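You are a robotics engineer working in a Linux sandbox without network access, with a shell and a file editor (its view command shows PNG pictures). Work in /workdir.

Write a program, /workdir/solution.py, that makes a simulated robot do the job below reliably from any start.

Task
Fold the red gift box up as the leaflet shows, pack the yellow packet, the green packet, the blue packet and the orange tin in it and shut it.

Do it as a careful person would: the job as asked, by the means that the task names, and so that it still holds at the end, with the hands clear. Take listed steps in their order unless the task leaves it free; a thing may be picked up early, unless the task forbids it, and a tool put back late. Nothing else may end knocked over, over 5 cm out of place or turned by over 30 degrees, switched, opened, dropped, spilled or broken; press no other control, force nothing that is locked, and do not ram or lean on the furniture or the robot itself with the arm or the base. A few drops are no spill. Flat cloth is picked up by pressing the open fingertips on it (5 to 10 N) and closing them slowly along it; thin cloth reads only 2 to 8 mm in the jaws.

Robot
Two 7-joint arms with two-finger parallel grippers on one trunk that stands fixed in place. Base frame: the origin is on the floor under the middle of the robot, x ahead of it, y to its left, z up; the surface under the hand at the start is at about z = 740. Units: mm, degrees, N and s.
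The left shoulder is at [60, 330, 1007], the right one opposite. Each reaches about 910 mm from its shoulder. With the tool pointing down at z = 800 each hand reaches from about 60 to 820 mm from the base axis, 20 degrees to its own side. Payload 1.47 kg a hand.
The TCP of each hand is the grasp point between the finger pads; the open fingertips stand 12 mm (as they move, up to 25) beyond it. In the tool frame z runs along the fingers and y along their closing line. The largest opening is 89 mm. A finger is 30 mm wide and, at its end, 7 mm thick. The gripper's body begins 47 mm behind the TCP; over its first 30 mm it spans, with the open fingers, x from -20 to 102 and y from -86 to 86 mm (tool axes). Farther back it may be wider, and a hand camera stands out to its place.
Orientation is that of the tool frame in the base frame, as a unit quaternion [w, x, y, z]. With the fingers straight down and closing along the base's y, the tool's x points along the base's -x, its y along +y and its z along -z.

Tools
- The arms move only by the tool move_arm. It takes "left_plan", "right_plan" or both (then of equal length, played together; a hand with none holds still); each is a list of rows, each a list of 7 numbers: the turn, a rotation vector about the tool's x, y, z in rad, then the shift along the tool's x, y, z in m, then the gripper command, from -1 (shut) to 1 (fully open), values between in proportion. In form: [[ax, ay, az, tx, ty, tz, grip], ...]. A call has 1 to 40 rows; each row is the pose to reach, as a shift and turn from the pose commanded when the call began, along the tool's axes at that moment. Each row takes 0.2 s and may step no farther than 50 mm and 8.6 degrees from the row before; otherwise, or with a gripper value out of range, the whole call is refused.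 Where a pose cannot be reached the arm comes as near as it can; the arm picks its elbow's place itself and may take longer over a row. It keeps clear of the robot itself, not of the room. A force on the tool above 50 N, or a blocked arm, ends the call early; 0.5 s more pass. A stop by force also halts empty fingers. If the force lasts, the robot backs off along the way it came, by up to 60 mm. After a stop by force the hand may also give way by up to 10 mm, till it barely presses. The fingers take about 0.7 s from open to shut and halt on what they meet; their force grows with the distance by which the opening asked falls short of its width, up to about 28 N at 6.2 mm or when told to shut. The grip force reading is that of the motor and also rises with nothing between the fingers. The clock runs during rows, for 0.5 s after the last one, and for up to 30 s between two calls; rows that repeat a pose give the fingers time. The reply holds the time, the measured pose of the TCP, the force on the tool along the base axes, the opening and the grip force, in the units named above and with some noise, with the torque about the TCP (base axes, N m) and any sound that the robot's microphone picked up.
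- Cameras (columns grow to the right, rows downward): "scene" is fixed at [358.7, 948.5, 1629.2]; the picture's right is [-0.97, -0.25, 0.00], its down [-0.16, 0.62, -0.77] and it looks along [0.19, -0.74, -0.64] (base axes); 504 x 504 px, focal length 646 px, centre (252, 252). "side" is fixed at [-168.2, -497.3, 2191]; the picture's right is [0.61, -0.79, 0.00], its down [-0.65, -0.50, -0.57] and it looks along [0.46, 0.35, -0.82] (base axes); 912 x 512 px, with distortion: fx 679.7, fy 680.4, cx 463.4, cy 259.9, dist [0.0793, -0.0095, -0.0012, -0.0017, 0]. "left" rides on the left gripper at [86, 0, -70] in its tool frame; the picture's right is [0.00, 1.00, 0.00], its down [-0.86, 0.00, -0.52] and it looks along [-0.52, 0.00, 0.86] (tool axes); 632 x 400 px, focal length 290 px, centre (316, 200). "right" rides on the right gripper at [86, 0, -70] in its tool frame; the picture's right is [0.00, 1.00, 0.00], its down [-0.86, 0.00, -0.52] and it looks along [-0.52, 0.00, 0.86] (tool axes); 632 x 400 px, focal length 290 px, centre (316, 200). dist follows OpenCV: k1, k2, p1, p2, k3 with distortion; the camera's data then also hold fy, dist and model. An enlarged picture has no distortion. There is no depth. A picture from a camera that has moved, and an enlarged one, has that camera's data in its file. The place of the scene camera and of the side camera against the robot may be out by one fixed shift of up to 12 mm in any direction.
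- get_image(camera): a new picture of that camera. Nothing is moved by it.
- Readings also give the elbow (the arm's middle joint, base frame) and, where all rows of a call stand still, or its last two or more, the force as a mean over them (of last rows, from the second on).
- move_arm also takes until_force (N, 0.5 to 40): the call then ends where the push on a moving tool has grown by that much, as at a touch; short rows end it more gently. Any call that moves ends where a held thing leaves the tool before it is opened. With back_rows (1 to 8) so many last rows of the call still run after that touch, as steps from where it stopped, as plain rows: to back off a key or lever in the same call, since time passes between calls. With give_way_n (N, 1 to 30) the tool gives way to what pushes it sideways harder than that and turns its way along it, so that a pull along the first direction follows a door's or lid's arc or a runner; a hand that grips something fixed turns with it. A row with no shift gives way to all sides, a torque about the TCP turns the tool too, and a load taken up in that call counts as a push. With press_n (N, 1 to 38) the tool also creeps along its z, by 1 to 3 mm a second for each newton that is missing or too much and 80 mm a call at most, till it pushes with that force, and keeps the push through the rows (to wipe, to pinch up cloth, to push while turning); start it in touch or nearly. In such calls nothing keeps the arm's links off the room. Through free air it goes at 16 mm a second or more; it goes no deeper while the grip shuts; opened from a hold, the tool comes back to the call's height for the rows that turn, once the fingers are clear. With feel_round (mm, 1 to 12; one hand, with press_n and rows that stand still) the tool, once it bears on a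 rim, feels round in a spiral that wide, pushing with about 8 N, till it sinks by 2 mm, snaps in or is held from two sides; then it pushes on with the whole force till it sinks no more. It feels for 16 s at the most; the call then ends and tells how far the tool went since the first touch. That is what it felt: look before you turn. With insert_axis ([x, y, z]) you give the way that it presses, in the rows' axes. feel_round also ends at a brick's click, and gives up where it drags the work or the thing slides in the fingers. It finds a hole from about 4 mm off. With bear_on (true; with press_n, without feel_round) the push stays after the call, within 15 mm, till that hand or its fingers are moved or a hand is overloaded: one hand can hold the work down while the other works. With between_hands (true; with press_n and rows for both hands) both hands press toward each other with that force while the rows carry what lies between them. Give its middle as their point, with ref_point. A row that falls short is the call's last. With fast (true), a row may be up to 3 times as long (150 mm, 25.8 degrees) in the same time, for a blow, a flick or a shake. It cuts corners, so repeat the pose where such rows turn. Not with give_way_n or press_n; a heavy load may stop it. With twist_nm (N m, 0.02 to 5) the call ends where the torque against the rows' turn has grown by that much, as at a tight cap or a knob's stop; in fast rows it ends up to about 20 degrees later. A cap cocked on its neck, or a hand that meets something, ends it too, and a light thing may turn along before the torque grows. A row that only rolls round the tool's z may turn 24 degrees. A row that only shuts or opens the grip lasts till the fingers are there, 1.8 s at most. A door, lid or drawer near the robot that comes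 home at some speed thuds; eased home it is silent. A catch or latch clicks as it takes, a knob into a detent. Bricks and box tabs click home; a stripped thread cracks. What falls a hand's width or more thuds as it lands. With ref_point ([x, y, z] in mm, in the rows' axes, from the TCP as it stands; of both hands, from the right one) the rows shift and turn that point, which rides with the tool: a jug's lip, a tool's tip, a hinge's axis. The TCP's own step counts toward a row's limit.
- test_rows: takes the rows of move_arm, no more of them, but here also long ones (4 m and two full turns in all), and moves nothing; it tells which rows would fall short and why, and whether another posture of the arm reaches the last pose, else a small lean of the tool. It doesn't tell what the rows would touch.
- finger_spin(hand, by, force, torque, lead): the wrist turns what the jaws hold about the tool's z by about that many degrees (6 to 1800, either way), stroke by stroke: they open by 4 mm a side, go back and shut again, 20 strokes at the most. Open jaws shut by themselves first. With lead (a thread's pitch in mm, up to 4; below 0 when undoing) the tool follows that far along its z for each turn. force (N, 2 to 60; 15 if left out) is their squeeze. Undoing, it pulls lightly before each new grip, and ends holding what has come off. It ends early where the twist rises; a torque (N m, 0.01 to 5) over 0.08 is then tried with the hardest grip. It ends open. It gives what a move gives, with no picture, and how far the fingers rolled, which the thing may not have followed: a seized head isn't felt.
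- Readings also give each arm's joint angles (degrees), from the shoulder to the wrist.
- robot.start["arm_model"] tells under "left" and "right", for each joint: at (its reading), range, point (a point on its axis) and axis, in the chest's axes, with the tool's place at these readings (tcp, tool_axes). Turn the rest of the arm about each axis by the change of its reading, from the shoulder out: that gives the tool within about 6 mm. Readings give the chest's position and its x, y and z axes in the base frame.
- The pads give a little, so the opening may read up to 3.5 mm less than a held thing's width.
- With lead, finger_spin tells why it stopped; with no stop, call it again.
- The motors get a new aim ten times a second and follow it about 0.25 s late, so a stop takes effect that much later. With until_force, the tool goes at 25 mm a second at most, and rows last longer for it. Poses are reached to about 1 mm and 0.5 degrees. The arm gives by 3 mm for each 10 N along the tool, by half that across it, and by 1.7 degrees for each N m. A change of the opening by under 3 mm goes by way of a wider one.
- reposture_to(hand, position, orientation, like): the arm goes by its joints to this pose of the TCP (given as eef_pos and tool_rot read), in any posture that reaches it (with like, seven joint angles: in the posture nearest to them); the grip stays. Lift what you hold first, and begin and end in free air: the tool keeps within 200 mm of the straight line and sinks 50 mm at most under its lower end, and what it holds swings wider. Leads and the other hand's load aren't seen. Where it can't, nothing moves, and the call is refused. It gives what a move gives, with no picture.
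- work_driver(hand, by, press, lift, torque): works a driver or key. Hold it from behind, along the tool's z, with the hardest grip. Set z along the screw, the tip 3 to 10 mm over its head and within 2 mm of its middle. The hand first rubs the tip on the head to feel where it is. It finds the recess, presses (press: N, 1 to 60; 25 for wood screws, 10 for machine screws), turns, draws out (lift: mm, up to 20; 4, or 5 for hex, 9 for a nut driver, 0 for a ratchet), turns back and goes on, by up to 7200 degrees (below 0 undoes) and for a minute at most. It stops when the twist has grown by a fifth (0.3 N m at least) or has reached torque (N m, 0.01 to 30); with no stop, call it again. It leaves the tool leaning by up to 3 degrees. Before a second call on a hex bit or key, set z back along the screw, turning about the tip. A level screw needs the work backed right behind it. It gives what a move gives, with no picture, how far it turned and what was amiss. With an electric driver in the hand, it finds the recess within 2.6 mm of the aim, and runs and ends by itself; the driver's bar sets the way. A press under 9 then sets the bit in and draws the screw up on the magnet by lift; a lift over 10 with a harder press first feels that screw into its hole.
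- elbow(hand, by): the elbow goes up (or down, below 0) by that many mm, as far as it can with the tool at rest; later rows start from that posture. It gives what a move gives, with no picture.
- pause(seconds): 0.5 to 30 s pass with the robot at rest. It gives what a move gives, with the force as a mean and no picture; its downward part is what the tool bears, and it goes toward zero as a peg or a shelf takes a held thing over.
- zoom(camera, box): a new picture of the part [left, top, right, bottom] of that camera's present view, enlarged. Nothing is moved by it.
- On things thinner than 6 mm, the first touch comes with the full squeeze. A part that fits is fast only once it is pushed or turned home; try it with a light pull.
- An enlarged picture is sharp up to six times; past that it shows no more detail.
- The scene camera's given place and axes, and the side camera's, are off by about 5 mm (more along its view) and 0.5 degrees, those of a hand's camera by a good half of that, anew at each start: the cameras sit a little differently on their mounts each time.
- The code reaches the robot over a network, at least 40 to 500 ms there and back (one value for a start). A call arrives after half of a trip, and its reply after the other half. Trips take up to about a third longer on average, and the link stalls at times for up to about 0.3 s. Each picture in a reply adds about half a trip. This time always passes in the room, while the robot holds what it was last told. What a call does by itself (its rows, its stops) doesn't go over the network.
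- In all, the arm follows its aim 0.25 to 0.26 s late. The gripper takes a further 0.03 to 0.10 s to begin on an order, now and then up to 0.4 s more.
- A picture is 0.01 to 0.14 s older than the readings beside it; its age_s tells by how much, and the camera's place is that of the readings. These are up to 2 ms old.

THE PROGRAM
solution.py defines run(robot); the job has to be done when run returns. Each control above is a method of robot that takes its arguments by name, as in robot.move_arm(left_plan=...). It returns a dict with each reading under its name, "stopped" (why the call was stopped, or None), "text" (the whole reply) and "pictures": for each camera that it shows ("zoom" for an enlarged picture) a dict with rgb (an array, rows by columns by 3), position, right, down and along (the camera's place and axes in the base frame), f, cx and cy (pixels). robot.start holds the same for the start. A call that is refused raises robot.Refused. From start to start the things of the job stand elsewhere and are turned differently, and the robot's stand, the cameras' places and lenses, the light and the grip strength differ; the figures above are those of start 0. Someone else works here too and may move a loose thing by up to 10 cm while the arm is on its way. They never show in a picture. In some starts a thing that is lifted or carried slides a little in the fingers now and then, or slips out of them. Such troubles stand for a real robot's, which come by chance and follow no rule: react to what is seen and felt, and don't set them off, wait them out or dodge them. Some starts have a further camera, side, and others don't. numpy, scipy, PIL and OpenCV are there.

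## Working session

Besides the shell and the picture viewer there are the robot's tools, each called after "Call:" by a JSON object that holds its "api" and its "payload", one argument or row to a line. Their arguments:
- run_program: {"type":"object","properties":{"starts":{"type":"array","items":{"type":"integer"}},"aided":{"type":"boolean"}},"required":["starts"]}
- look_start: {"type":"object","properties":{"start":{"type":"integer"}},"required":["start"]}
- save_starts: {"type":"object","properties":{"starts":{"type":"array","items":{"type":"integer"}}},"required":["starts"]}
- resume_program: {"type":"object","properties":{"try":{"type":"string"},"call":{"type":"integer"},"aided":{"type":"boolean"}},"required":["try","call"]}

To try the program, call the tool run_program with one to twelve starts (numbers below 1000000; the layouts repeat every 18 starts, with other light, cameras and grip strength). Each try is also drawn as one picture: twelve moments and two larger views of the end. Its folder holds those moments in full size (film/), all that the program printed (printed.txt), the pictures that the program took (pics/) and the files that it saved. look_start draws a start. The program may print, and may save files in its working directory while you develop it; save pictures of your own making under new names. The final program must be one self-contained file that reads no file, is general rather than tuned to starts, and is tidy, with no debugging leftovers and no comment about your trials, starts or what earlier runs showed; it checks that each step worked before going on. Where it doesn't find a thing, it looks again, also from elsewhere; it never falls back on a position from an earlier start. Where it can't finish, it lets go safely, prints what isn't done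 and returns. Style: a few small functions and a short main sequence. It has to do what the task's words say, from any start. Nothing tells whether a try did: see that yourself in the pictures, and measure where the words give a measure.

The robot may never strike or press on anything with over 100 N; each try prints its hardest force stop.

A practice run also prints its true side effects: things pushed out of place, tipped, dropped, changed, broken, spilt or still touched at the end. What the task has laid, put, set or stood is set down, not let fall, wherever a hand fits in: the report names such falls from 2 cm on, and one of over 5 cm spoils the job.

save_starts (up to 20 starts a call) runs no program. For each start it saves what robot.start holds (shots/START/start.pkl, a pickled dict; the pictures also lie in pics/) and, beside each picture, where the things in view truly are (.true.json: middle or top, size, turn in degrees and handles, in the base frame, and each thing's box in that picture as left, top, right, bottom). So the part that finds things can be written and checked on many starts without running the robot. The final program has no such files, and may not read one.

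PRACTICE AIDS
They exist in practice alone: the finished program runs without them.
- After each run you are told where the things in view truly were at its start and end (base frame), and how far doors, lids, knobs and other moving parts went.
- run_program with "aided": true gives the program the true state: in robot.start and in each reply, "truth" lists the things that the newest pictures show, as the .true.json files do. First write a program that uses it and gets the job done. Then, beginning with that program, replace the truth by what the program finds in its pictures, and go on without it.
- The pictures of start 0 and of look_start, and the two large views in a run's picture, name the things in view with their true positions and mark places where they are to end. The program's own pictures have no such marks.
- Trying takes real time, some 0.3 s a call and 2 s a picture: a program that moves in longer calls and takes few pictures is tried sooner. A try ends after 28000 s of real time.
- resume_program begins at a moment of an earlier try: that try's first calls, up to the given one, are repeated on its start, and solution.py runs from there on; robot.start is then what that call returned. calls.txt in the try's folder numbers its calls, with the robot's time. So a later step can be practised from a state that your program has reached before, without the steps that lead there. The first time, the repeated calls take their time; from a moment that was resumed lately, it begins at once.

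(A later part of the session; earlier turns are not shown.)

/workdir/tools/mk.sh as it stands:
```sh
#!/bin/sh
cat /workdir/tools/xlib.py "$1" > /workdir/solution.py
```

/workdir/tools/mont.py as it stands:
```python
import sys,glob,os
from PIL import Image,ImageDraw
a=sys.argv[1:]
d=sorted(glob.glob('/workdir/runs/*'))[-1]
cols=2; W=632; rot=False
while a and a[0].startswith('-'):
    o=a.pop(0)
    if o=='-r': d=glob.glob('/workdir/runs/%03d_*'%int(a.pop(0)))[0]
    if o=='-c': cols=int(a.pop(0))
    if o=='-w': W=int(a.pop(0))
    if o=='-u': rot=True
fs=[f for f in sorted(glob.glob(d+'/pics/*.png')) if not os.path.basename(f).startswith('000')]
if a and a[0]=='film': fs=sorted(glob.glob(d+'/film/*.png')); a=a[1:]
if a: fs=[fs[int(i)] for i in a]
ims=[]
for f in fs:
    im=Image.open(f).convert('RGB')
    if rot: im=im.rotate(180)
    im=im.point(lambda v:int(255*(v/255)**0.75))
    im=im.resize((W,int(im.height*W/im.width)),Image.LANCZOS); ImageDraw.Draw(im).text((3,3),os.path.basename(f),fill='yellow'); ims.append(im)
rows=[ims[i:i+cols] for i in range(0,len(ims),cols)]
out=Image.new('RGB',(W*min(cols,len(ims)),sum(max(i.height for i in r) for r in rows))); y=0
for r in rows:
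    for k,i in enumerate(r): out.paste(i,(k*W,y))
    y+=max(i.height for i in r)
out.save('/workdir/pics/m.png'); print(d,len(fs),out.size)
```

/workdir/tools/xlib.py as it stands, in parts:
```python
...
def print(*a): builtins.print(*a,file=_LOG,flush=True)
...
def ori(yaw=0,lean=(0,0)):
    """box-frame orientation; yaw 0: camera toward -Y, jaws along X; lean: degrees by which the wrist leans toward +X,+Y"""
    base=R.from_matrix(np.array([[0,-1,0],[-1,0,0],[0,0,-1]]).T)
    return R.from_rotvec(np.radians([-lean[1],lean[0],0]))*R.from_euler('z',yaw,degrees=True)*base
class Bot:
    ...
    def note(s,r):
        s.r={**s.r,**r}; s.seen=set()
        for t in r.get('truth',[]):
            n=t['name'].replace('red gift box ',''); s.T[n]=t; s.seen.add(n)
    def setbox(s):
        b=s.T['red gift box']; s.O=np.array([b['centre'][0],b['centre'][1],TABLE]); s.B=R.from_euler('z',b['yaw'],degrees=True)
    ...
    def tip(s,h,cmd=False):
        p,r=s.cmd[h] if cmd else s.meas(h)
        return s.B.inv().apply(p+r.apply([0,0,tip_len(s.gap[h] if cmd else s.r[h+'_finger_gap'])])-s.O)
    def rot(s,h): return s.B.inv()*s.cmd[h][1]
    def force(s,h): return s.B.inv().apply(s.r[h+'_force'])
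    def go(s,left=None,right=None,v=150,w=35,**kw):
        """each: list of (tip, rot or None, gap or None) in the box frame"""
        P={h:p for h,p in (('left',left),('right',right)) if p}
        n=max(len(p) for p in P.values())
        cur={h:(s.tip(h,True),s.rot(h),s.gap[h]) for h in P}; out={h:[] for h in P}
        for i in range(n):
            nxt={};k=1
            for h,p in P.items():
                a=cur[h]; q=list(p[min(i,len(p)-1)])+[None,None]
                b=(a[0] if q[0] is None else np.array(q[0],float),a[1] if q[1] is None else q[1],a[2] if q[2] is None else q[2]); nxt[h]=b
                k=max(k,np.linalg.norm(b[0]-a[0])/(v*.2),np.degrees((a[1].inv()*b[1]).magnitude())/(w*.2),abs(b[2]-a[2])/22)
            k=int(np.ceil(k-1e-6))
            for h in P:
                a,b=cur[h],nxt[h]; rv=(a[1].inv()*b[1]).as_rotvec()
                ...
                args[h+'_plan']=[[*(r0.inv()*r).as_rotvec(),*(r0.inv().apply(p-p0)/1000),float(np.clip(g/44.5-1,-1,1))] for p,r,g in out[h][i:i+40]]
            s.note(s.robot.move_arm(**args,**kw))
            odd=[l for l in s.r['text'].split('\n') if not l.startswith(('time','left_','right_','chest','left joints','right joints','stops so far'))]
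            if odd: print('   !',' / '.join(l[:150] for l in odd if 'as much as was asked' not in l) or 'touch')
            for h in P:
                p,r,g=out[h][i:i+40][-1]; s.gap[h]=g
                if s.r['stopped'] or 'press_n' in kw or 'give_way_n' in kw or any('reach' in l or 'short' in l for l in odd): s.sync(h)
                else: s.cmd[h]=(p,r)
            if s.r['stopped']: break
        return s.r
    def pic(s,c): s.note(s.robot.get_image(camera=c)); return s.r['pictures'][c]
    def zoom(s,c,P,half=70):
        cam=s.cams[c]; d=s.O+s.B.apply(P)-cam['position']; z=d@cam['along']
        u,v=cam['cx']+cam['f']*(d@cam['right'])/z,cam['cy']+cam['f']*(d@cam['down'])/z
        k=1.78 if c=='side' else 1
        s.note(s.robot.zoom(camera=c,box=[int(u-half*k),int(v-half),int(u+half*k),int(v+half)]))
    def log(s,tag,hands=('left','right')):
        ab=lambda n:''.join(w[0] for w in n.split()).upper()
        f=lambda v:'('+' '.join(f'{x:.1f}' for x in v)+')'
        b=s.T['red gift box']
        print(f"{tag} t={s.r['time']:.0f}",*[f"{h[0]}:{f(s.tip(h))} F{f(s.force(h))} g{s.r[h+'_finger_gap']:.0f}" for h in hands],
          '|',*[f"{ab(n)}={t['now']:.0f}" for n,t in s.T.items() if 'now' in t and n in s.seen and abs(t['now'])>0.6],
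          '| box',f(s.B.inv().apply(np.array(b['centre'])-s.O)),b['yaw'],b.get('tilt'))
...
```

```bash
cd /workdir; tools/lg
```

```text
/workdir/runs/012_start0
   ! touch
hold t=12 l:(-10.7 2.0 7.5) F(-2.8 -5.8 22.2) g0 r:(290.9 -109.4 264.4) F(-0.3 0.6 0.6) g89 | | box (1.0 2.0 1.0) -91.0 0
   ! touch
in t=20 l:(-11.6 0.3 7.5) F(-3.9 -4.3 19.4) g0 r:(107.0 0.0 1.7) F(5.4 -3.1 1.9) g86 | | box (0.0 0.0 1.0) -91.0 0
      pt [149.5   0.   -0.2]
th10 t=22 l:(-11.6 0.4 7.5) F(-3.0 -4.5 19.1) g0 r:(106.6 -0.3 8.3) F(4.6 -0.4 -1.2) g86 | RS=8 | box (0.0 0.0 1.0) -91.0 0
      pt [149.1  -0.3   6.4]
th20 t=24 l:(-11.6 0.4 7.5) F(-2.4 -4.9 19.0) g0 r:(100.6 -0.0 18.5) F(0.4 -1.3 0.0) g85 | | box (0.0 0.0 1.0) -91.0 0
      pt [143.1  -0.   16.7]
th30 t=25 l:(-11.5 0.5 7.5) F(-3.0 -3.8 19.5) g0 r:(96.8 -0.1 26.5) F(0.4 0.8 -0.1) g85 | | box (0.0 0.0 1.0) -91.0 0
      pt [139.3  -0.1  24.7]
th40 t=27 l:(-11.5 0.6 7.5) F(-2.6 -4.6 18.7) g0 r:(92.2 -0.4 33.9) F(0.8 0.2 0.4) g85 | | box (-0.0 1.0 1.0) -91.0 0
      pt [134.7  -0.4  32.1]
th50 t=29 l:(-11.7 1.0 7.6) F(-2.3 -4.8 19.4) g0 r:(86.2 0.1 39.0) F(-0.6 -0.1 0.2) g85 | | box (-0.0 1.0 1.0) -91.0 0
      pt [128.7   0.1  37.2]
narrow t=30 l:(-11.7 1.0 7.6) F(-3.8 -3.9 20.4) g0 r:(98.8 1.3 31.2) F(-1.1 -0.5 0.6) g50 | | box (-0.0 1.0 1.0) -91.0 0
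      pt [123.8   1.3  30.1]
x115 t=32 l:(-11.7 1.0 7.6) F(-3.0 -4.4 19.1) g0 r:(89.9 -0.8 31.9) F(-1.6 0.4 -0.7) g50 | | box (-0.0 1.0 1.0) -91.0 0
      pt [114.9  -0.8  30.8]
x103 t=33 l:(-11.6 1.0 7.6) F(-3.7 -3.9 19.4) g0 r:(76.7 -0.7 31.8) F(-0.4 -0.0 -0.8) g50 | | box (-0.0 1.0 1.0) -91.0 0
      pt [101.7  -0.7  30.7]
   release t=35 r:(102.0 0.6 31.5) F(-0.2 -0.1 -0.8) g70 | | box (-0.0 1.0 1.0) -91.0 0
x95 t=37 l:(-11.6 1.1 7.6) F(-2.4 -4.6 18.3) g0 r:(69.4 -0.4 32.0) F(-0.1 0.2 -0.3) g51 | | box (-0.0 1.0 1.0) -91.0 0
      pt [94.4 -0.4 30.9]
   release t=38 r:(94.2 0.2 32.0) F(-0.3 -0.9 0.9) g70 | | box (-0.0 1.0 1.0) -91.0 0
x85 t=41 l:(-11.5 1.1 7.6) F(-3.2 -3.7 19.0) g0 r:(59.9 0.5 31.4) F(-0.1 -1.1 -2.1) g50 | | box (-0.0 1.0 1.0) -91.0 0
      pt [84.9  0.5 30.3]
   release t=42 r:(83.7 0.5 32.1) F(-0.5 -0.2 -0.1) g70 | | box (-0.0 1.0 1.0) -91.0 0
x75 t=44 l:(-11.6 1.2 7.9) F(-5.6 -4.5 20.6) g0 r:(54.3 0.9 29.1) F(4.9 0.2 -2.1) g50 | | box (-0.0 1.0 1.0) -91.0 0
      pt [79.3  0.9 28. ]
   release t=46 r:(74.8 0.8 32.5) F(-0.3 0.1 -0.1) g70 | | box (-0.0 1.0 1.0) -91.0 0
x65 t=48 l:(-12.4 1.7 8.3) F(-7.4 -3.1 18.5) g0 r:(47.4 2.9 27.2) F(11.9 -1.0 -3.6) g50 | | box (-0.0 1.0 1.0) -91.0 0
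      pt [72.4  2.9 26.1]
   release t=50 r:(64.4 0.6 31.3) F(1.6 0.3 -2.7) g70 | | box (-0.0 1.0 1.0) -91.0 0
wait t=70 r:(64.6 0.3 31.1) F(0.7 0.9 -0.1) g70 | | box (-0.0 2.0 1.0) -91.0 0
```

```bash
cd /workdir; cat > exp/e1.py <<'E'
def run(robot):
    b=Bot(robot); b.cams=robot.start['pictures']; H=('right',)
    b.go(left=[((-40,0,150),ori(90),0),(None,ori(180)),(None,ori(270)),((-35,0,40),ori(270,(-22,0)))],w=42)
    b.go(left=[((-35,0,11),)]); b.go(left=[((-35,0,0),)],v=10,until_force=3)
    b.go(left=[(None,)]*4,press_n=25,bear_on=True); b.log('hold')
    b.setbox(); b.zoom('side',(50,0,30),70)
    r=ori(0,(2.5,0))
    def P(x,z,gap=85): return (np.array([x,0,z])-r.apply([0,-gap/2,0]),r,gap)
    def lg(t): b.log(t,H); print('      pt',b.tip('right')+r.apply([0,-b.gap['right']/2,0]),'Fl',b.force('left'))
    b.go(right=[P(156,25)],v=150); b.go(right=[P(156,3)],v=60)
    b.go(right=[P(156,-5)],v=10,until_force=2)
    b.go(right=[P(146,0)]*3,v=10); lg('in')
    b.go(right=[P(141,0)]*3,v=10); lg('in')
    for th in [5,10,15,20,25]:
        a=np.radians(th)
        b.go(right=[P(92+49*np.cos(a),49*np.sin(a))]*4,v=20); lg(f'th{th}')
    b.go(right=[P(158,20),P(158,1)],v=40); lg('again')
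    b.go(right=[P(145,1)]*3,v=10); lg('in')
    for x,z in [(143,8),(138,16),(130,22),(120,26)]:
        b.go(right=[P(x,z)]*4,v=20); lg(f'x{x}')
    b.go(right=[P(135,30,50)],v=30); lg('narrow')
    for x in [115,103,95,85,75,65]:
        b.go(right=[P(x,30,50)]*4,v=40); lg(f'x{x}')
        b.go(right=[P(x+30,30,70)],v=40); b.log('   release',H)
    b.note(robot.pause(seconds=20)); b.log('wait',H)
    b.zoom('scene',(100,0,30),70)
E
tools/mk.sh exp/e1.py
```

```text
(no output)
```

Call:
{"api": "run_program", "payload": {
  "starts": [0],
  "aided": true
}}

```text
start 0: the program ran to its end; ended at 84 s after 36 calls; force stops 0; side effects: gift is still touched; gift right side is still touched; picture: runs/013_start0/film.png
truly, at the start (base frame, mm): red gift box middle [554.0, 146.0, 741.0], turned -91.0 degrees; yellow packet middle [700.0, -90.0, 749.0], turned -161.0 degrees; red gift box inside top [556.0, 146.0, 743.0], turned -91.0 degrees; green packet middle [490.0, -92.0, 749.0], turned -72.0 degrees; blue packet middle [393.0, -120.0, 749.0], turned 62.0 degrees; orange tin middle [686.0, -182.0, 749.0], turned 95.0 degrees; herb basket middle [519.0, -275.0, 767.0], turned 90.0 degrees; spreader disc middle [414.0, -280.0, 748.0], turned 90.0 degrees; red gift box right front ear middle [457.0, 21.0, 741.0], turned to -0.0 degrees (shut 90.0, open 0.0); riser stem middle [634.0, -285.0, 822.0], turned 90.0 degrees; red gift box right side middle [552.0, 20.0, 741.0], turned to 0.0 degrees (shut 90.0, open 0.0); red gift box left front ear middle [461.0, 273.0, 741.0], turned to -0.0 degrees (shut 90.0, open 0.0); red gift box wall top middle [433.0, 148.0, 741.0], turned to -0.0 degrees (shut 90.0, open 0.0); red gift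 box front wall middle [460.0, 147.0, 741.0], turned to -0.0 degrees (shut 90.0, open 0.0); red gift box inner wall middle [405.0, 148.0, 741.0], turned to -0.0 degrees (shut 90.0, open 0.0); red tea plaque middle [384.0, -390.0, 766.0], turned -90.0 degrees
truly, at the end (base frame, mm): red gift box middle [562.0, 148.0, 741.0], turned -89.0 degrees; yellow packet middle [700.0, -90.0, 749.0], turned -161.0 degrees; red gift box inside top [564.0, 148.0, 743.0], turned -89.0 degrees; green packet middle [490.0, -92.0, 749.0], turned -72.0 degrees; blue packet middle [393.0, -120.0, 749.0], turned 62.0 degrees; orange tin middle [686.0, -182.0, 749.0], turned 95.0 degrees; red gift box right side middle [563.0, 51.0, 766.0], turned to 99.1 degrees (shut 90.0, open 0.0); red gift box left side middle [561.0, 274.0, 742.0], turned to 0.2 degrees (shut 90.0, open 0.0); red gift box right front ear middle [468.0, 49.0, 766.0], turned to -1.0 degrees (shut 90.0, open 0.0); red gift box front wall middle [468.0, 147.0, 742.0], turned to 0.1 degrees (shut 90.0, open 0.0); red gift box back wall middle [656.0, 149.0, 742.0], turned to 0.2 degrees (shut 90.0, open 0.0); red gift box right back ear middle [656.0, 51.0, 766.0], turned to -1.0 degrees (shut 90.0, open 0.0); red gift box left back ear middle [654.0, 275.0, 742.0], turned to 0.2 degrees (shut 90.0, open 0.0); red gift box left front ear middle [466.0, 273.0, 742.0], turned to 0.1 degrees (shut 90.0, open 0.0); red gift box wall top middle [440.0, 147.0, 742.0], turned to -0.0 degrees (shut 90.0, open 0.0); red gift box inner wall middle [413.0, 147.0, 742.0], turned to -0.0 degrees (shut 90.0, open 0.0)
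truly, parts that move: red gift box right front ear turns from 90 (shut) to 0 (open) degrees: -0 at the start, -3 to -0 on the way, -1 at the end; red gift box right side turns from 90 (shut) to 0 (open) degrees: 0 at the start, 0 to 136.1 on the way, 99.1 at the end; red gift box left front ear turns from 90 (shut) to 0 (open) degrees: -0 at the start, -0 to 0.2 on the way, 0.1 at the end; red gift box wall top turns from 90 (shut) to 0 (open) degrees: -0 at the start, -0 to -0 on the way, -0 at the end; red gift box front wall turns from 90 (shut) to 0 (open) degrees: -0 at the start, -0 to 0.2 on the way, 0.1 at the end; red gift box inner wall turns from 90 (shut) to 0 (open) degrees: -0 at the start, -0 to -0 on the way, -0 at the end; red gift box left side turns from 90 (shut) to 0 (open) degrees: 0 at the start, 0 to 0.2 on the way, 0.2 at the end; red gift box back wall turns from 90 (shut) to 0 (open) degrees: -0 at the start, -0 to 0.3 on the way, 0.2 at the end
```

```bash
cd /workdir; tools/lg
```

```text
/workdir/runs/013_start0
   ! touch
hold t=12 l:(-35.9 1.7 7.9) F(-4.5 -8.9 27.2) g0 r:(290.8 -109.2 264.7) F(0.1 0.7 -0.7) g89 | | box (1.0 2.0 1.0) -91.0 0
   ! touch
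in t=20 r:(107.3 0.6 1.8) F(6.3 -1.6 2.0) g87 | | box (-0.0 1.0 1.0) -91.0 0
      pt [149.7   0.6  -0.1] Fl [-5.3 -6.5 25.5]
in t=21 r:(106.7 1.4 1.6) F(10.2 -1.8 3.2) g87 | | box (-0.0 1.0 1.0) -91.0 0
      pt [149.2   1.4  -0.3] Fl [-4.  -5.3 24.9]
   ! stopped in row 4 (right hand): the held thing left the tool; the commanded pose is now the measured one
th5 t=23 r:(107.7 1.3 2.8) F(3.2 0.4 -0.4) g84 | RS=2 | box (-0.0 1.0 1.0) -91.0 0
      pt [150.2   1.3   1. ] Fl [-5.8 -6.8 25.2]
th10 t=24 r:(106.0 1.6 8.8) F(11.4 -0.8 0.0) g86 | RS=8 | box (-0.0 1.0 1.0) -91.0 0
      pt [148.5   1.6   7. ] Fl [-5.8 -5.6 24.6]
th15 t=26 r:(105.4 1.7 12.9) F(10.7 -0.2 -1.4) g86 | RS=13 | box (-0.0 1.0 1.0) -91.0 0
      pt [147.9   1.7  11.1] Fl [-5.3 -6.1 25. ]
th20 t=28 r:(104.0 2.0 16.9) F(11.1 0.2 -0.7) g86 | RS=18 | box (-0.0 2.0 1.0) -91.0 0
      pt [146.5   2.   15.1] Fl [-5.4 -6.3 24.6]
th25 t=29 r:(101.7 2.6 21.3) F(12.0 -2.3 0.6) g86 | RS=24 | box (-1.0 2.0 1.0) -91.0 0
      pt [144.2   2.6  19.5] Fl [-7.2 -6.  25.1]
again t=31 r:(113.6 0.6 2.6) F(0.4 -0.1 0.3) g84 | RS=6 | box (-1.0 2.0 1.0) -91.0 0
      pt [156.1   0.6   0.7] Fl [-6.2 -5.4 24.7]
in t=34 r:(106.4 1.1 2.1) F(6.6 -2.6 2.6) g86 | RS=6 | box (-0.0 2.0 1.0) -91.0 0
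      pt [148.8   1.1   0.2] Fl [-5.4 -4.2 24.3]
x143 t=35 r:(105.8 1.1 7.9) F(5.8 -0.7 1.3) g86 | RS=13 | box (-0.0 2.0 1.0) -91.0 0
      pt [148.2   1.1   6. ] Fl [-6.4 -5.3 24.4]
x138 t=37 r:(102.8 1.1 16.1) F(10.1 -0.6 0.2) g86 | RS=23 | box (-1.0 2.0 1.0) -91.0 0
      pt [145.3   1.1  14.3] Fl [-5.6 -4.7 25.1]
x130 t=39 r:(96.7 2.1 25.2) F(13.1 -3.2 4.9) g88 | RS=36 | box (-1.1 3.0 1.0) -90.0 0
      pt [139.2   2.1  23.3] Fl [-6.6 -3.3 24. ]
x120 t=40 r:(81.0 2.9 30.7) F(6.6 -0.4 2.4) g87 | RS=61 | box (-1.1 3.0 1.0) -90.0 0
      pt [123.5   2.9  28.8] Fl [-6.5 -3.8 23.1]
narrow t=42 r:(109.4 0.1 30.5) F(1.2 -0.4 -0.6) g50 | RS=47 | box (-1.1 3.0 1.0) -90.0 0
      pt [134.4   0.1  29.4] Fl [-6.1 -3.5 24. ]
x115 t=44 r:(91.6 2.3 33.3) F(3.5 -0.2 2.0) g51 | RS=71 | box (-1.1 3.0 1.0) -90.0 0
      pt [116.6   2.3  32.2] Fl [-6.1 -4.4 23.5]
   release t=46 r:(107.8 0.6 30.5) F(0.0 -0.3 -0.3) g70 | RS=34 | box (-1.1 3.0 1.0) -90.0 0
x103 t=48 r:(83.0 5.8 48.4) F(10.7 -8.0 26.8) g54 | RS=75 | box (-4.1 5.9 1.0) -89.0 0
      pt [108.    5.8  47.3] Fl [-7.2  0.1 22.6]
   release t=50 r:(100.0 4.3 32.8) F(3.2 2.2 2.2) g71 | RS=38 | box (-4.1 4.9 1.0) -89.0 0
x95 t=52 r:(70.3 1.2 30.5) F(2.7 -1.1 1.9) g51 | RS=97 | box (-4.1 5.9 1.0) -89.0 0
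      pt [95.3  1.2 29.4] Fl [-7.9 -1.9 25.2]
   release t=53 r:(89.9 0.3 30.7) F(0.9 0.3 0.1) g70 | RS=57 | box (-4.1 5.9 1.0) -89.0 0
x85 t=55 r:(62.2 0.6 28.3) F(5.0 -0.6 -1.2) g51 | RS=113 | box (-4.1 5.9 1.0) -89.0 0
      pt [87.2  0.6 27.2] Fl [-7.1 -2.3 23.7]
   release t=57 r:(79.4 1.1 32.0) F(0.5 -0.8 -0.9) g70 | RS=71 | box (-4.1 5.9 1.0) -89.0 0
x75 t=59 r:(50.6 1.9 29.7) F(3.7 0.6 0.2) g50 | RS=130 | box (-4.1 5.9 1.0) -89.0 0
      pt [75.6  1.9 28.6] Fl [-8.5 -1.5 24.9]
   release t=60 r:(68.9 0.9 31.9) F(1.0 0.7 -1.0) g70 | RS=83 | box (-4.1 5.9 1.0) -89.0 0
x65 t=62 r:(43.6 2.0 31.1) F(4.8 0.9 0.2) g51 | RFE=-3 RS=136 RBE=-3 | box (-4.1 5.9 1.0) -89.0 0
      pt [68.5  2.  30. ] Fl [-8.4 -2.  24.2]
   release t=64 r:(60.0 -0.2 31.4) F(1.7 0.8 1.0) g70 | RFE=-1 RS=98 RBE=-1 | box (-4.1 5.9 1.0) -89.0 0
wait t=84 r:(59.9 -0.2 31.4) F(1.2 -0.2 0.6) g70 | RFE=-1 RS=99 RBE=-1 | box (-3.1 5.9 1.0) -89.0 0
```

```bash
cd /workdir; python3 - <<'E'
s=open('tools/xlib.py').read()
s=s.replace("""            if s.r['stopped']: break
        return s.r""","""            if s.r['stopped']:
                if 'left the tool' in s.r['stopped'] and depth<3 and 'until_force' not in kw:
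                    rest={h:[P[h][-1]] for h in P}
                    row=int(s.r['stopped'].split()[3])+i
                    k=next((j for j,e in enumerate(ends) if e>=row),n-1)
                    rest={h:P[h][min(k,len(P[h])-1):] for h in P}
                    return s.go(**rest,v=v,w=w,depth=depth+1,**kw)
                break
        return s.r""")
s=s.replace("v=150,w=35,**kw):","v=150,w=35,depth=0,**kw):")
s=s.replace("out={h:[] for h in P}\n","out={h:[] for h in P}; ends=[]\n")
s=s.replace("            cur=nxt\n","            cur=nxt; ends.append(len(out[h]))\n")
open('tools/xlib.py','w').write(s)
E
cat > exp/e1.py <<'E'
def run(robot):
    b=Bot(robot); b.cams=robot.start['pictures']; H=('right',)
    b.go(left=[((-40,0,150),ori(90),0),(None,ori(180)),(None,ori(270)),((-45,0,40),ori(270,(-25,0)))],w=42)
    b.go(left=[((-45,0,12),)]); b.go(left=[((-45,0,0),)],v=10,until_force=3)
    b.go(left=[(None,)]*4,press_n=25,bear_on=True); b.log('hold')
    b.setbox(); b.zoom('side',(50,0,30),70)
    r=ori(0,(2.5,0))
    def P(x,z,gap=85): return (np.array([x,0,z])-r.apply([0,-gap/2,0]),r,gap)
    def lg(t): b.log(t,H)
    def arc(th,s,pre,gap=85):
        a=np.radians(th); rho=49 if th<=90 else 49-s
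        return P(101.5+rho*np.cos(a)+1.5*np.sin(a)-pre,max(0,1.5+rho*np.sin(a)-1.5*np.cos(a)-(s if th<=90 else 0)),gap)
    b.go(right=[P(156,25)],v=150); b.go(right=[P(156,3)],v=60)
    b.go(right=[P(156,-5)],v=10,until_force=2)
    b.go(right=[P(141,0)]+[arc(t,0,9) for t in range(5,31,5)],v=20); lg('30')
    b.go(right=[arc(t,0,1) for t in range(25,-1,-5)]+[P(158,1)],v=20); lg('back')
    t0=b.T['right side']['now']; s=49*np.sin(np.radians(t0))-1
    b.go(right=[arc(t0,s,5)]+[arc(t,s,np.interp(t,[15,50],[5,1])) for t in range(int(t0)+5,61,5)],v=30); lg('60')
    b.go(right=[arc(t,s,-1) for t in range(55,10,-5)]+[P(158,6)],v=30); lg('back')
    for top,dwell in [(90,0),(90,10),(90,25),(110,0),(110,0),(125,0),(140,0),(140,10)]:
        t0=int(b.T['right side']['now'])
        g=lambda t: np.interp(t,[30,100],[85,45])
        b.go(right=[arc(t0-10,12,-3)]+[arc(t,12,1,g(t)) for t in np.arange(top,t0-10,-10)[::-1]],v=50); lg(f'{top}')
        if dwell: b.note(robot.pause(seconds=dwell)); lg('   dwell')
        b.go(right=[arc(t,12,-2,g(t)) for t in np.arange(top-10,top-71,-10)],v=50); lg('      back')
    b.note(robot.pause(seconds=30)); b.log('wait',H)
    b.note(robot.pause(seconds=30)); b.log('wait',H)
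E
tools/mk.sh exp/e1.py
```

```text
(no output)
```

Call:
{"api": "run_program", "payload": {
  "starts": [0],
  "aided": true
}}

```text
start 0: the program ran to its end; ended at 176 s after 33 calls; force stops 0; side effects: gift is still touched; picture: runs/014_start0/film.png
truly, at the start (base frame, mm): red gift box middle [554.0, 146.0, 741.0], turned -91.0 degrees; yellow packet middle [700.0, -90.0, 749.0], turned -161.0 degrees; red gift box inside top [556.0, 146.0, 743.0], turned -91.0 degrees; green packet middle [490.0, -92.0, 749.0], turned -72.0 degrees; blue packet middle [393.0, -120.0, 749.0], turned 62.0 degrees; orange tin middle [686.0, -182.0, 749.0], turned 95.0 degrees; herb basket middle [519.0, -275.0, 767.0], turned 90.0 degrees; spreader disc middle [414.0, -280.0, 748.0], turned 90.0 degrees; red gift box right front ear middle [457.0, 21.0, 741.0], turned to -0.0 degrees (shut 90.0, open 0.0); riser stem middle [634.0, -285.0, 822.0], turned 90.0 degrees; red gift box right side middle [552.0, 20.0, 741.0], turned to 0.0 degrees (shut 90.0, open 0.0); red gift box left front ear middle [461.0, 273.0, 741.0], turned to -0.0 degrees (shut 90.0, open 0.0); red gift box wall top middle [433.0, 148.0, 741.0], turned to -0.0 degrees (shut 90.0, open 0.0); red gift box front wall middle [460.0, 147.0, 741.0], turned to -0.0 degrees (shut 90.0, open 0.0); red gift box inner wall middle [405.0, 148.0, 741.0], turned to -0.0 degrees (shut 90.0, open 0.0); red tea plaque middle [384.0, -390.0, 766.0], turned -90.0 degrees
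truly, at the end (base frame, mm): red gift box middle [561.0, 143.0, 741.0], turned -90.0 degrees; yellow packet middle [700.0, -90.0, 749.0], turned -161.0 degrees; red gift box inside top [563.0, 143.0, 743.0], turned -90.0 degrees; green packet middle [490.0, -92.0, 749.0], turned -72.0 degrees; blue packet middle [393.0, -120.0, 749.0], turned 62.0 degrees; orange tin middle [686.0, -182.0, 749.0], turned 95.0 degrees; red gift box right side middle [560.0, 38.0, 766.0], turned to 81.8 degrees (shut 90.0, open 0.0); red gift box left side middle [561.0, 269.0, 742.0], turned to 0.2 degrees (shut 90.0, open 0.0); red gift box right front ear middle [465.0, 38.0, 766.0], turned to -0.8 degrees (shut 90.0, open 0.0); red gift box right back ear middle [654.0, 37.0, 766.0], turned to -0.9 degrees (shut 90.0, open 0.0); red gift box front wall middle [467.0, 143.0, 742.0], turned to 0.0 degrees (shut 90.0, open 0.0); red gift box back wall middle [655.0, 143.0, 741.0], turned to 0.1 degrees (shut 90.0, open 0.0); red gift box left back ear middle [655.0, 269.0, 742.0], turned to 0.1 degrees (shut 90.0, open 0.0); red gift box left front ear middle [466.0, 270.0, 742.0], turned to 0.0 degrees (shut 90.0, open 0.0); red gift box wall top middle [439.0, 144.0, 742.0], turned to -0.0 degrees (shut 90.0, open 0.0); red gift box inner wall middle [412.0, 144.0, 742.0], turned to -0.0 degrees (shut 90.0, open 0.0)
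truly, parts that move: red gift box right front ear turns from 90 (shut) to 0 (open) degrees: -0 at the start, -7 to -0 on the way, -0.8 at the end; red gift box right side turns from 90 (shut) to 0 (open) degrees: 0 at the start, 0 to 137.9 on the way, 81.8 at the end; red gift box left front ear turns from 90 (shut) to 0 (open) degrees: -0 at the start, -0 to -0 on the way, 0 at the end; red gift box wall top turns from 90 (shut) to 0 (open) degrees: -0 at the start, -0 to -0 on the way, -0 at the end; red gift box front wall turns from 90 (shut) to 0 (open) degrees: -0 at the start, -0 to -0 on the way, 0 at the end; red gift box inner wall turns from 90 (shut) to 0 (open) degrees: -0 at the start, -0 to -0 on the way, -0 at the end; red gift box left side turns from 90 (shut) to 0 (open) degrees: 0 at the start, 0 to 0.2 on the way, 0.2 at the end; red gift box back wall turns from 90 (shut) to 0 (open) degrees: -0 at the start, -0 to 0.1 on the way, 0.1 at the end
```

```bash
cd /workdir; tools/lg
```

```text
/workdir/runs/014_start0
   ! touch
hold t=12 l:(-45.5 1.8 8.6) F(-4.4 -8.0 25.1) g0 r:(290.8 -109.2 264.6) F(0.1 0.7 -0.7) g89 | | box (1.0 2.0 1.0) -91.0 0
   ! touch
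30 t=22 r:(99.2 1.6 27.0) F(8.5 0.1 1.3) g87 | RS=31 | box (-0.0 2.0 1.0) -91.0 0
back t=26 r:(114.6 -0.9 1.8) F(-0.4 -2.0 1.3) g85 | RS=8 | box (-0.0 2.0 1.0) -91.0 0
60 t=29 r:(87.6 0.4 35.9) F(4.5 0.3 1.6) g86 | RS=55 | box (-0.0 2.0 1.0) -91.0 0
back t=32 r:(114.2 1.3 7.0) F(-0.4 -0.5 -0.1) g85 | RS=25 | box (-0.0 2.0 1.0) -91.0 0
90 t=35 r:(76.9 0.7 38.4) F(3.7 -0.1 -1.3) g51 | RS=91 | box (-0.1 3.0 1.0) -90.0 0
      back t=37 r:(105.3 1.5 4.6) F(0.8 -0.4 0.2) g85 | RS=44 | box (-0.1 3.0 1.0) -90.0 0
90 t=39 r:(76.8 1.1 37.2) F(3.3 -0.8 -1.5) g51 | RS=91 | box (-0.1 3.0 1.0) -90.0 0
   dwell t=50 r:(76.8 1.6 37.5) F(3.0 -0.2 -1.9) g51 | RS=92 | box (-0.1 3.0 1.0) -90.0 0
      back t=52 r:(107.0 0.8 6.1) F(0.4 0.4 -0.5) g85 | RS=53 | box (-0.1 3.0 1.0) -90.0 0
90 t=54 r:(76.5 -0.0 36.7) F(3.3 -0.3 -1.7) g51 | RS=92 | box (0.9 3.0 1.0) -90.0 0
   dwell t=79 r:(76.5 0.3 36.8) F(2.6 0.5 -0.7) g51 | RS=92 | box (0.9 4.0 1.0) -90.0 0
      back t=81 r:(107.1 1.3 6.2) F(-0.3 -0.5 -0.3) g84 | RS=54 | box (0.9 4.0 1.0) -90.0 0
110 t=84 r:(66.5 1.4 36.5) F(3.7 -0.5 -0.7) g46 | RS=112 | box (0.9 4.0 1.0) -90.0 0
      back t=86 r:(101.0 1.1 20.3) F(0.1 0.2 -0.5) g80 | RS=57 | box (0.9 4.0 1.0) -90.0 0
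110 t=88 r:(67.8 1.1 35.6) F(4.5 -1.0 -0.5) g46 | RS=111 | box (0.9 4.0 1.0) -90.0 0
      back t=90 r:(100.4 1.6 19.7) F(-0.9 -0.0 -0.6) g79 | RS=59 | box (0.9 4.0 1.0) -90.0 0
125 t=92 r:(59.0 1.4 32.1) F(3.1 -1.8 2.3) g46 | RS=125 | box (0.9 4.0 1.0) -90.0 0
      back t=94 r:(96.1 0.7 30.2) F(-1.0 -0.7 -0.7) g70 | RS=63 | box (0.9 4.0 1.0) -90.0 0
140 t=97 r:(52.3 0.7 28.0) F(6.9 -3.3 3.7) g46 | RFE=-3 RS=137 RBE=-3 | box (0.9 4.0 1.0) -90.0 0
      back t=99 r:(88.8 0.5 36.2) F(-0.6 -0.5 -0.5) g62 | RFE=-1 RS=70 RBE=-1 | box (0.9 4.0 1.0) -90.0 0
140 t=102 r:(51.7 0.9 28.7) F(4.9 -1.0 4.2) g47 | RFE=-4 RS=137 RBE=-4 | box (0.9 4.0 1.0) -90.0 0
   dwell t=112 r:(51.2 1.0 28.2) F(5.4 -0.8 3.0) g47 | RFE=-7 RS=138 RBE=-7 | box (0.9 4.0 1.0) -90.0 0
      back t=114 r:(89.9 0.4 34.9) F(0.5 0.1 -0.1) g62 | RFE=-1 RS=82 RBE=-1 | box (0.9 4.0 1.0) -90.0 0
wait t=145 r:(89.6 0.4 35.2) F(-1.2 -0.2 -0.2) g62 | RFE=-1 RS=82 RBE=-1 | box (1.9 5.0 1.0) -90.0 0
wait t=176 r:(89.6 0.5 35.1) F(-0.1 0.1 0.2) g62 | RFE=-1 RS=82 RBE=-1 | box (1.9 5.0 1.0) -90.0 0
```

```bash
cd /workdir
cat > tools/steps.py <<'E'
HAND={1:'right',-1:'left'}
def O(sg,yaw,out=0,back=0):
    """orientation of the hand on side sg; yaw 0..325 in its own sense; lean outward and toward +Y"""
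    return ori(-sg*yaw,(sg*out,back))
def cs(t): return np.cos(np.radians(t)),np.sin(np.radians(t))
def yaw_of(b,sg):
    x=b.rot(HAND[sg]).apply([1,0,0]); a=np.degrees(np.arctan2(x[0],-x[1]))*-sg
    return (a+30)%360-30
def turn(b,sg,yaw,p,gap=0):
    y0=yaw_of(b,sg); n=int(abs(yaw-y0)//80)+1; p0=b.tip(HAND[sg],True)
    return [(p0+(np.array(p)-p0)*k/n,O(sg,y0+(yaw-y0)*k/n),gap) for k in range(1,n+1)]
def park(b,sg,yaw=None,gap=None):
    h=HAND[sg]; p=b.tip(h,True); b.go(**{h:[((p[0],p[1],max(p[2],110)),)]})
    b.go(**{h:turn(b,sg,yaw if yaw is not None else yaw_of(b,sg),(sg*170,-20,150),gap)},w=42)
def hold(b,sg,x,y,out=8,back=0,yaw=270,n=25):
    h=HAND[sg]; p=b.tip(h,True); b.go(**{h:[((p[0],p[1],max(p[2],100)),)]})
    r=O(sg,yaw,out,back)
    b.go(**{h:turn(b,sg,yaw,(x,y,100))+[((x,y,10+15*np.sin(np.radians(out))),r)]},w=42)
    b.go(**{h:[((x,y,-5),)]},v=15,until_force=3)
    b.go(**{h:[(None,)]*4},press_n=n,bear_on=True); b.log('hold',(h,))
    for k in range(2):
        f=b.force(h); f[2]=0
        if np.linalg.norm(f)<2.5: break
        b.go(**{h:[(b.tip(h,True)+f*.7,)]*4},press_n=n,bear_on=True); b.log('hold',(h,))
    b.setbox()
def fold_side(b,sg):
    h=HAND[sg]; H=(h,); go=lambda p,**k:b.go(**{h:p},**k)
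    r=O(sg,180,2.5)
    def P(x,z,gap=85,r=r):
        ax=r.apply([0,1,0]); ax=ax*np.sign(ax[0]*sg)
        return (np.array([sg*x,0,z])-ax*gap/2,r,gap)
    def arc(th,s,pre,gap=85):
        c,n=cs(th); rho=49 if th<=90 else 49-s
        return P(101.5+rho*c+1.5*n-pre,max(0,1.5+rho*n-1.5*c-(s if th<=90 else 0)),gap)
    go(turn(b,sg,180,P(156,100)[0],85)+[P(156,4)],w=42)
    go([P(156,-5)],v=10,until_force=2)
    go([P(141,0)]+[arc(t,0,9) for t in range(5,31,5)],v=20); b.log('30',H)
    go([arc(t,0,1) for t in range(25,-1,-5)]+[P(158,1)],v=30); b.log('back',H)
    go([arc(8,6,5)]+[arc(t,6,np.interp(t,[15,50],[5,1])) for t in range(15,61,5)],v=30); b.log('60',H)
    g=lambda t: np.interp(t,[60,110],[85,35])
    go([arc(t,np.interp(t,[60,90],[6,10]),1,g(t)) for t in range(70,141,10)],v=50); b.log('140',H)
    b.note(b.robot.pause(seconds=10))
    go([arc(t,10,-2,g(t)) for t in range(130,59,-10)],v=50)
    p=b.tip(h,True); go([((p[0],p[1],100),)]); b.log('side done')
def fold_ear(b,sg,end,top=155):
    h=HAND[sg]; H=(h,); go=lambda p,**k:b.go(**{h:p},**k); r=O(sg,270)
    def P(ps,extra=0,z=24,rho=40):
        c,n=cs(ps); k=16.5+extra
        return ((sg*(106-rho*n+k*c),end*(66+rho*c+k*n),z),r,0)
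    p=b.tip(h,True); go([((p[0],p[1],max(p[2],100)),)])
    go(turn(b,sg,270,P(0,10,100)[0])+[P(0,10)],w=42)
    go([P(t) for t in range(0,91,15)],v=60); b.log('ear90',H)
    go([P(t) for t in np.linspace(100,top,5)],v=60); b.log('ear top',H)
    b.note(b.robot.pause(seconds=6))
    go([P(t) for t in np.linspace(top,75,7)],v=80)
    p=b.tip(h,True); go([((p[0],p[1],100),)]); b.log('ear done')
def look(b): b.zoom('side',(0,0,30),75)
E
cat > tools/mk.sh <<'E'
#!/bin/sh
cat /workdir/tools/xlib.py /workdir/tools/steps.py "$1" > /workdir/solution.py
E
cat > exp/e3.py <<'E'
def run(robot):
    b=Bot(robot); b.cams=robot.start['pictures']
    park(b,1,180,85)
    hold(b,-1,-55,0); look(b); fold_side(b,1); park(b,-1,180,85)
    hold(b,1,55,0); fold_side(b,-1); fold_ear(b,-1,-1); look(b); park(b,1,270,0)
    hold(b,-1,-50,10); fold_ear(b,1,-1); park(b,1); park(b,-1); look(b); b.log('end')
E
tools/mk.sh exp/e3.py
```

```text
(no output)
```

Call:
{"api": "run_program", "payload": {
  "starts": [0],
  "aided": true
}}

```text
start 0: the program ran to its end; ended at 145 s after 60 calls; force stops 0; side effects: none; picture: runs/015_start0/film.png
truly, at the start (base frame, mm): red gift box middle [554.0, 146.0, 741.0], turned -91.0 degrees; yellow packet middle [700.0, -90.0, 749.0], turned -161.0 degrees; red gift box inside top [556.0, 146.0, 743.0], turned -91.0 degrees; green packet middle [490.0, -92.0, 749.0], turned -72.0 degrees; blue packet middle [393.0, -120.0, 749.0], turned 62.0 degrees; orange tin middle [686.0, -182.0, 749.0], turned 95.0 degrees; herb basket middle [519.0, -275.0, 767.0], turned 90.0 degrees; spreader disc middle [414.0, -280.0, 748.0], turned 90.0 degrees; red gift box right front ear middle [457.0, 21.0, 741.0], turned to -0.0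 degrees (shut 90.0, open 0.0); riser stem middle [634.0, -285.0, 822.0], turned 90.0 degrees; red gift box right side middle [552.0, 20.0, 741.0], turned to 0.0 degrees (shut 90.0, open 0.0); red gift box left front ear middle [461.0, 273.0, 741.0], turned to -0.0 degrees (shut 90.0, open 0.0); red gift box wall top middle [433.0, 148.0, 741.0], turned to -0.0 degrees (shut 90.0, open 0.0); red gift box front wall middle [460.0, 147.0, 741.0], turned to -0.0 degrees (shut 90.0, open 0.0); red gift box inner wall middle [405.0, 148.0, 741.0], turned to -0.0 degrees (shut 90.0, open 0.0); red tea plaque middle [384.0, -390.0, 766.0], turned -90.0 degrees
truly, at the end (base frame, mm): red gift box middle [558.0, 145.0, 741.0], turned -91.0 degrees; yellow packet middle [700.0, -90.0, 749.0], turned -161.0 degrees; red gift box inside top [559.0, 145.0, 743.0], turned -91.0 degrees; green packet middle [490.0, -92.0, 749.0], turned -72.0 degrees; blue packet middle [393.0, -120.0, 749.0], turned 62.0 degrees; orange tin middle [686.0, -182.0, 749.0], turned 95.0 degrees; red gift box right side middle [555.0, 38.0, 765.0], turned to 76.0 degrees (shut 90.0, open 0.0); red gift box left side middle [560.0, 253.0, 765.0], turned to 75.1 degrees (shut 90.0, open 0.0); red gift box right front ear middle [492.0, 67.0, 772.0], turned to 93.8 degrees (shut 90.0, open 0.0); red gift box left front ear middle [493.0, 226.0, 773.0], turned to 88.5 degrees (shut 90.0, open 0.0); red gift box right back ear middle [649.0, 35.0, 765.0], turned to -1.0 degrees (shut 90.0, open 0.0); red gift box left back ear middle [653.0, 251.0, 765.0], turned to -1.2 degrees (shut 90.0, open 0.0); red gift box front wall middle [464.0, 147.0, 742.0], turned to 0.1 degrees (shut 90.0, open 0.0);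 red gift box wall top middle [436.0, 147.0, 742.0], turned to 0.0 degrees (shut 90.0, open 0.0); brown dosing spoon middle [734.0, 333.0, 774.0], turned 0.0 degrees; red gift box back wall middle [651.0, 143.0, 742.0], turned to 0.0 degrees (shut 90.0, open 0.0)
truly, parts that move: red gift box right front ear turns from 90 (shut) to 0 (open) degrees: -0 at the start, -3.3 to 160.6 on the way, 93.8 at the end; red gift box right side turns from 90 (shut) to 0 (open) degrees: 0 at the start, 0 to 136.1 on the way, 76 at the end; red gift box left front ear turns from 90 (shut) to 0 (open) degrees: -0 at the start, -1.9 to 150.8 on the way, 88.5 at the end; red gift box wall top turns from 90 (shut) to 0 (open) degrees: -0 at the start, -0 to -0 on the way, 0 at the end; red gift box front wall turns from 90 (shut) to 0 (open) degrees: -0 at the start, -0 to 0.1 on the way, 0.1 at the end; red gift box inner wall turns from 90 (shut) to 0 (open) degrees: -0 at the start, -0 to -0 on the way, -0 at the end; red gift box right back ear turns from 90 (shut) to 0 (open) degrees: 0 at the start, -3.3 to 0.1 on the way, -1 at the end; red gift box back wall turns from 90 (shut) to 0 (open) degrees: -0 at the start, -0 to 0.1 on the way, 0 at the end
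```

```bash
cd /workdir; tools/lg; python3 tools/mont.py; tail -3 $(ls -d runs/*|tail -1)/calls.txt
```

```text
/workdir/runs/015_start0
   ! touch
hold t=18 l:(-54.6 2.8 4.1) F(-3.0 -7.3 24.4) g0 | | box (0.9 3.0 1.0) -91.0 0
hold t=20 l:(-54.7 2.8 4.1) F(-0.8 -1.9 25.9) g0 | | box (0.9 3.0 1.0) -91.0 0
   ! touch
30 t=28 r:(98.6 1.2 25.8) F(9.7 -0.9 0.7) g87 | RS=30 | box (-1.0 -0.0 1.0) -91.0 0
back t=30 r:(113.5 -0.2 2.8) F(-0.8 0.2 -0.1) g85 | RS=8 | box (-1.0 -0.0 1.0) -91.0 0
60 t=33 r:(84.0 -0.0 37.9) F(3.1 -1.9 -0.4) g86 | RS=58 | box (-1.0 1.0 1.0) -90.0 0
140 t=36 r:(54.9 1.4 29.9) F(3.6 -2.0 4.0) g36 | RFE=-1 RS=135 RBE=-1 | box (-1.0 1.0 1.0) -90.0 0
side done t=50 l:(-56.7 0.4 4.2) F(-2.1 -0.8 25.4) g0 r:(86.4 -1.1 101.0) F(0.7 1.6 -0.1) g85 | RFE=-1 RS=81 RBE=-1 | box (-1.0 1.0 1.0) -90.0 0
   ! touch
hold t=62 r:(51.1 1.9 4.5) F(5.1 -6.8 23.6) g0 | RFE=-1 RS=80 RBE=-1 | box (-3.0 0.9 1.0) -90.0 0
hold t=63 r:(51.1 1.8 4.6) F(-0.5 0.8 24.4) g0 | RFE=-1 RS=80 RBE=-1 | box (-3.0 0.9 1.0) -90.0 0
   ! touch
30 t=70 l:(-99.2 -2.5 24.7) F(-10.2 -1.8 1.1) g87 | RFE=-1 RS=80 RBE=-1 LS=27 | box (2.0 2.0 1.0) -91.0 0
back t=73 l:(-112.4 -0.0 2.4) F(0.7 -1.0 1.3) g85 | RFE=-1 RS=80 RBE=-1 LS=7 | box (2.0 2.0 1.0) -91.0 0
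60 t=76 l:(-84.5 -0.8 37.9) F(-4.2 -2.5 0.0) g86 | RFE=-1 RS=80 RBE=-1 LS=57 | box (2.0 2.0 1.0) -91.0 0
140 t=78 l:(-55.0 0.3 30.1) F(-3.5 0.7 2.8) g36 | RFE=-1 RS=80 LFE=-1 RBE=-1 LS=135 LBE=-1 | box (2.0 2.0 1.0) -91.0 0
side done t=92 l:(-85.5 1.0 97.2) F(0.1 0.2 0.3) g85 r:(56.1 0.3 4.4) F(2.0 2.1 24.5) g0 | RFE=-1 RS=80 LFE=-1 RBE=-1 LS=80 LBE=-1 | box (2.0 1.0 1.0) -91.0 0
ear90 t=99 l:(-64.5 -82.3 24.3) F(0.1 0.2 0.2) g0 | RFE=-1 RS=80 LFE=84 RBE=-1 LS=88 LBE=-1 | box (2.0 1.0 1.0) -91.0 0
ear top t=102 l:(-72.2 -37.9 23.8) F(1.2 0.8 0.7) g0 | RFE=-1 RS=80 LFE=151 RBE=-1 LS=75 LBE=-1 | box (2.0 1.0 1.0) -91.0 0
ear done t=112 l:(-71.2 -91.0 101.2) F(-0.6 -0.2 -0.1) g0 r:(55.9 0.2 4.4) F(1.5 0.6 24.9) g0 | RFE=-1 RS=80 LFE=89 RBE=-1 LS=75 LBE=-1 | box (2.0 1.0 1.0) -91.0 0
   ! touch
hold t=121 l:(-46.4 12.2 4.6) F(-3.5 -7.9 23.8) g0 | RFE=-1 RS=80 LFE=88 RBE=-1 LS=75 LBE=-1 | box (3.0 1.0 1.0) -91.0 0
hold t=122 l:(-46.4 12.2 4.6) F(-0.2 -1.2 25.8) g0 | RFE=-1 RS=80 LFE=88 RBE=-1 LS=75 LBE=-1 | box (3.0 1.0 1.0) -91.0 0
ear90 t=127 r:(68.8 -91.7 11.8) F(0.6 -0.8 -0.5) g0 | RFE=75 RS=92 LFE=88 RBE=-1 LS=75 LBE=-1 | box (0.0 0.0 1.0) -91.0 0
ear top t=129 r:(77.3 -42.8 11.9) F(-0.1 0.2 0.5) g0 | RFE=161 RS=77 LFE=88 RBE=-1 LS=75 LBE=-1 | box (0.0 0.0 1.0) -91.0 0
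ear done t=139 l:(-49.5 10.4 4.6) F(0.8 -1.7 24.4) g0 r:(74.0 -98.3 90.2) F(-0.1 -0.0 -0.6) g0 | RFE=94 RS=76 LFE=88 RBE=-1 LS=75 LBE=-1 | box (0.0 0.0 1.0) -91.0 0
end t=145 l:(-172.9 -23.6 141.0) F(0.3 -0.4 -0.3) g0 r:(171.5 -23.6 137.8) F(0.5 0.4 0.3) g0 | RFE=94 RS=76 LFE=88 RBE=-1 LS=75 LBE=-1 | box (0.0 -1.0 1.0) -91.0 0
/workdir/runs/015_start0 3 (1264, 712)
58 143.0 s move_arm
59 144.8 s move_arm
60 144.9 s zoom
```

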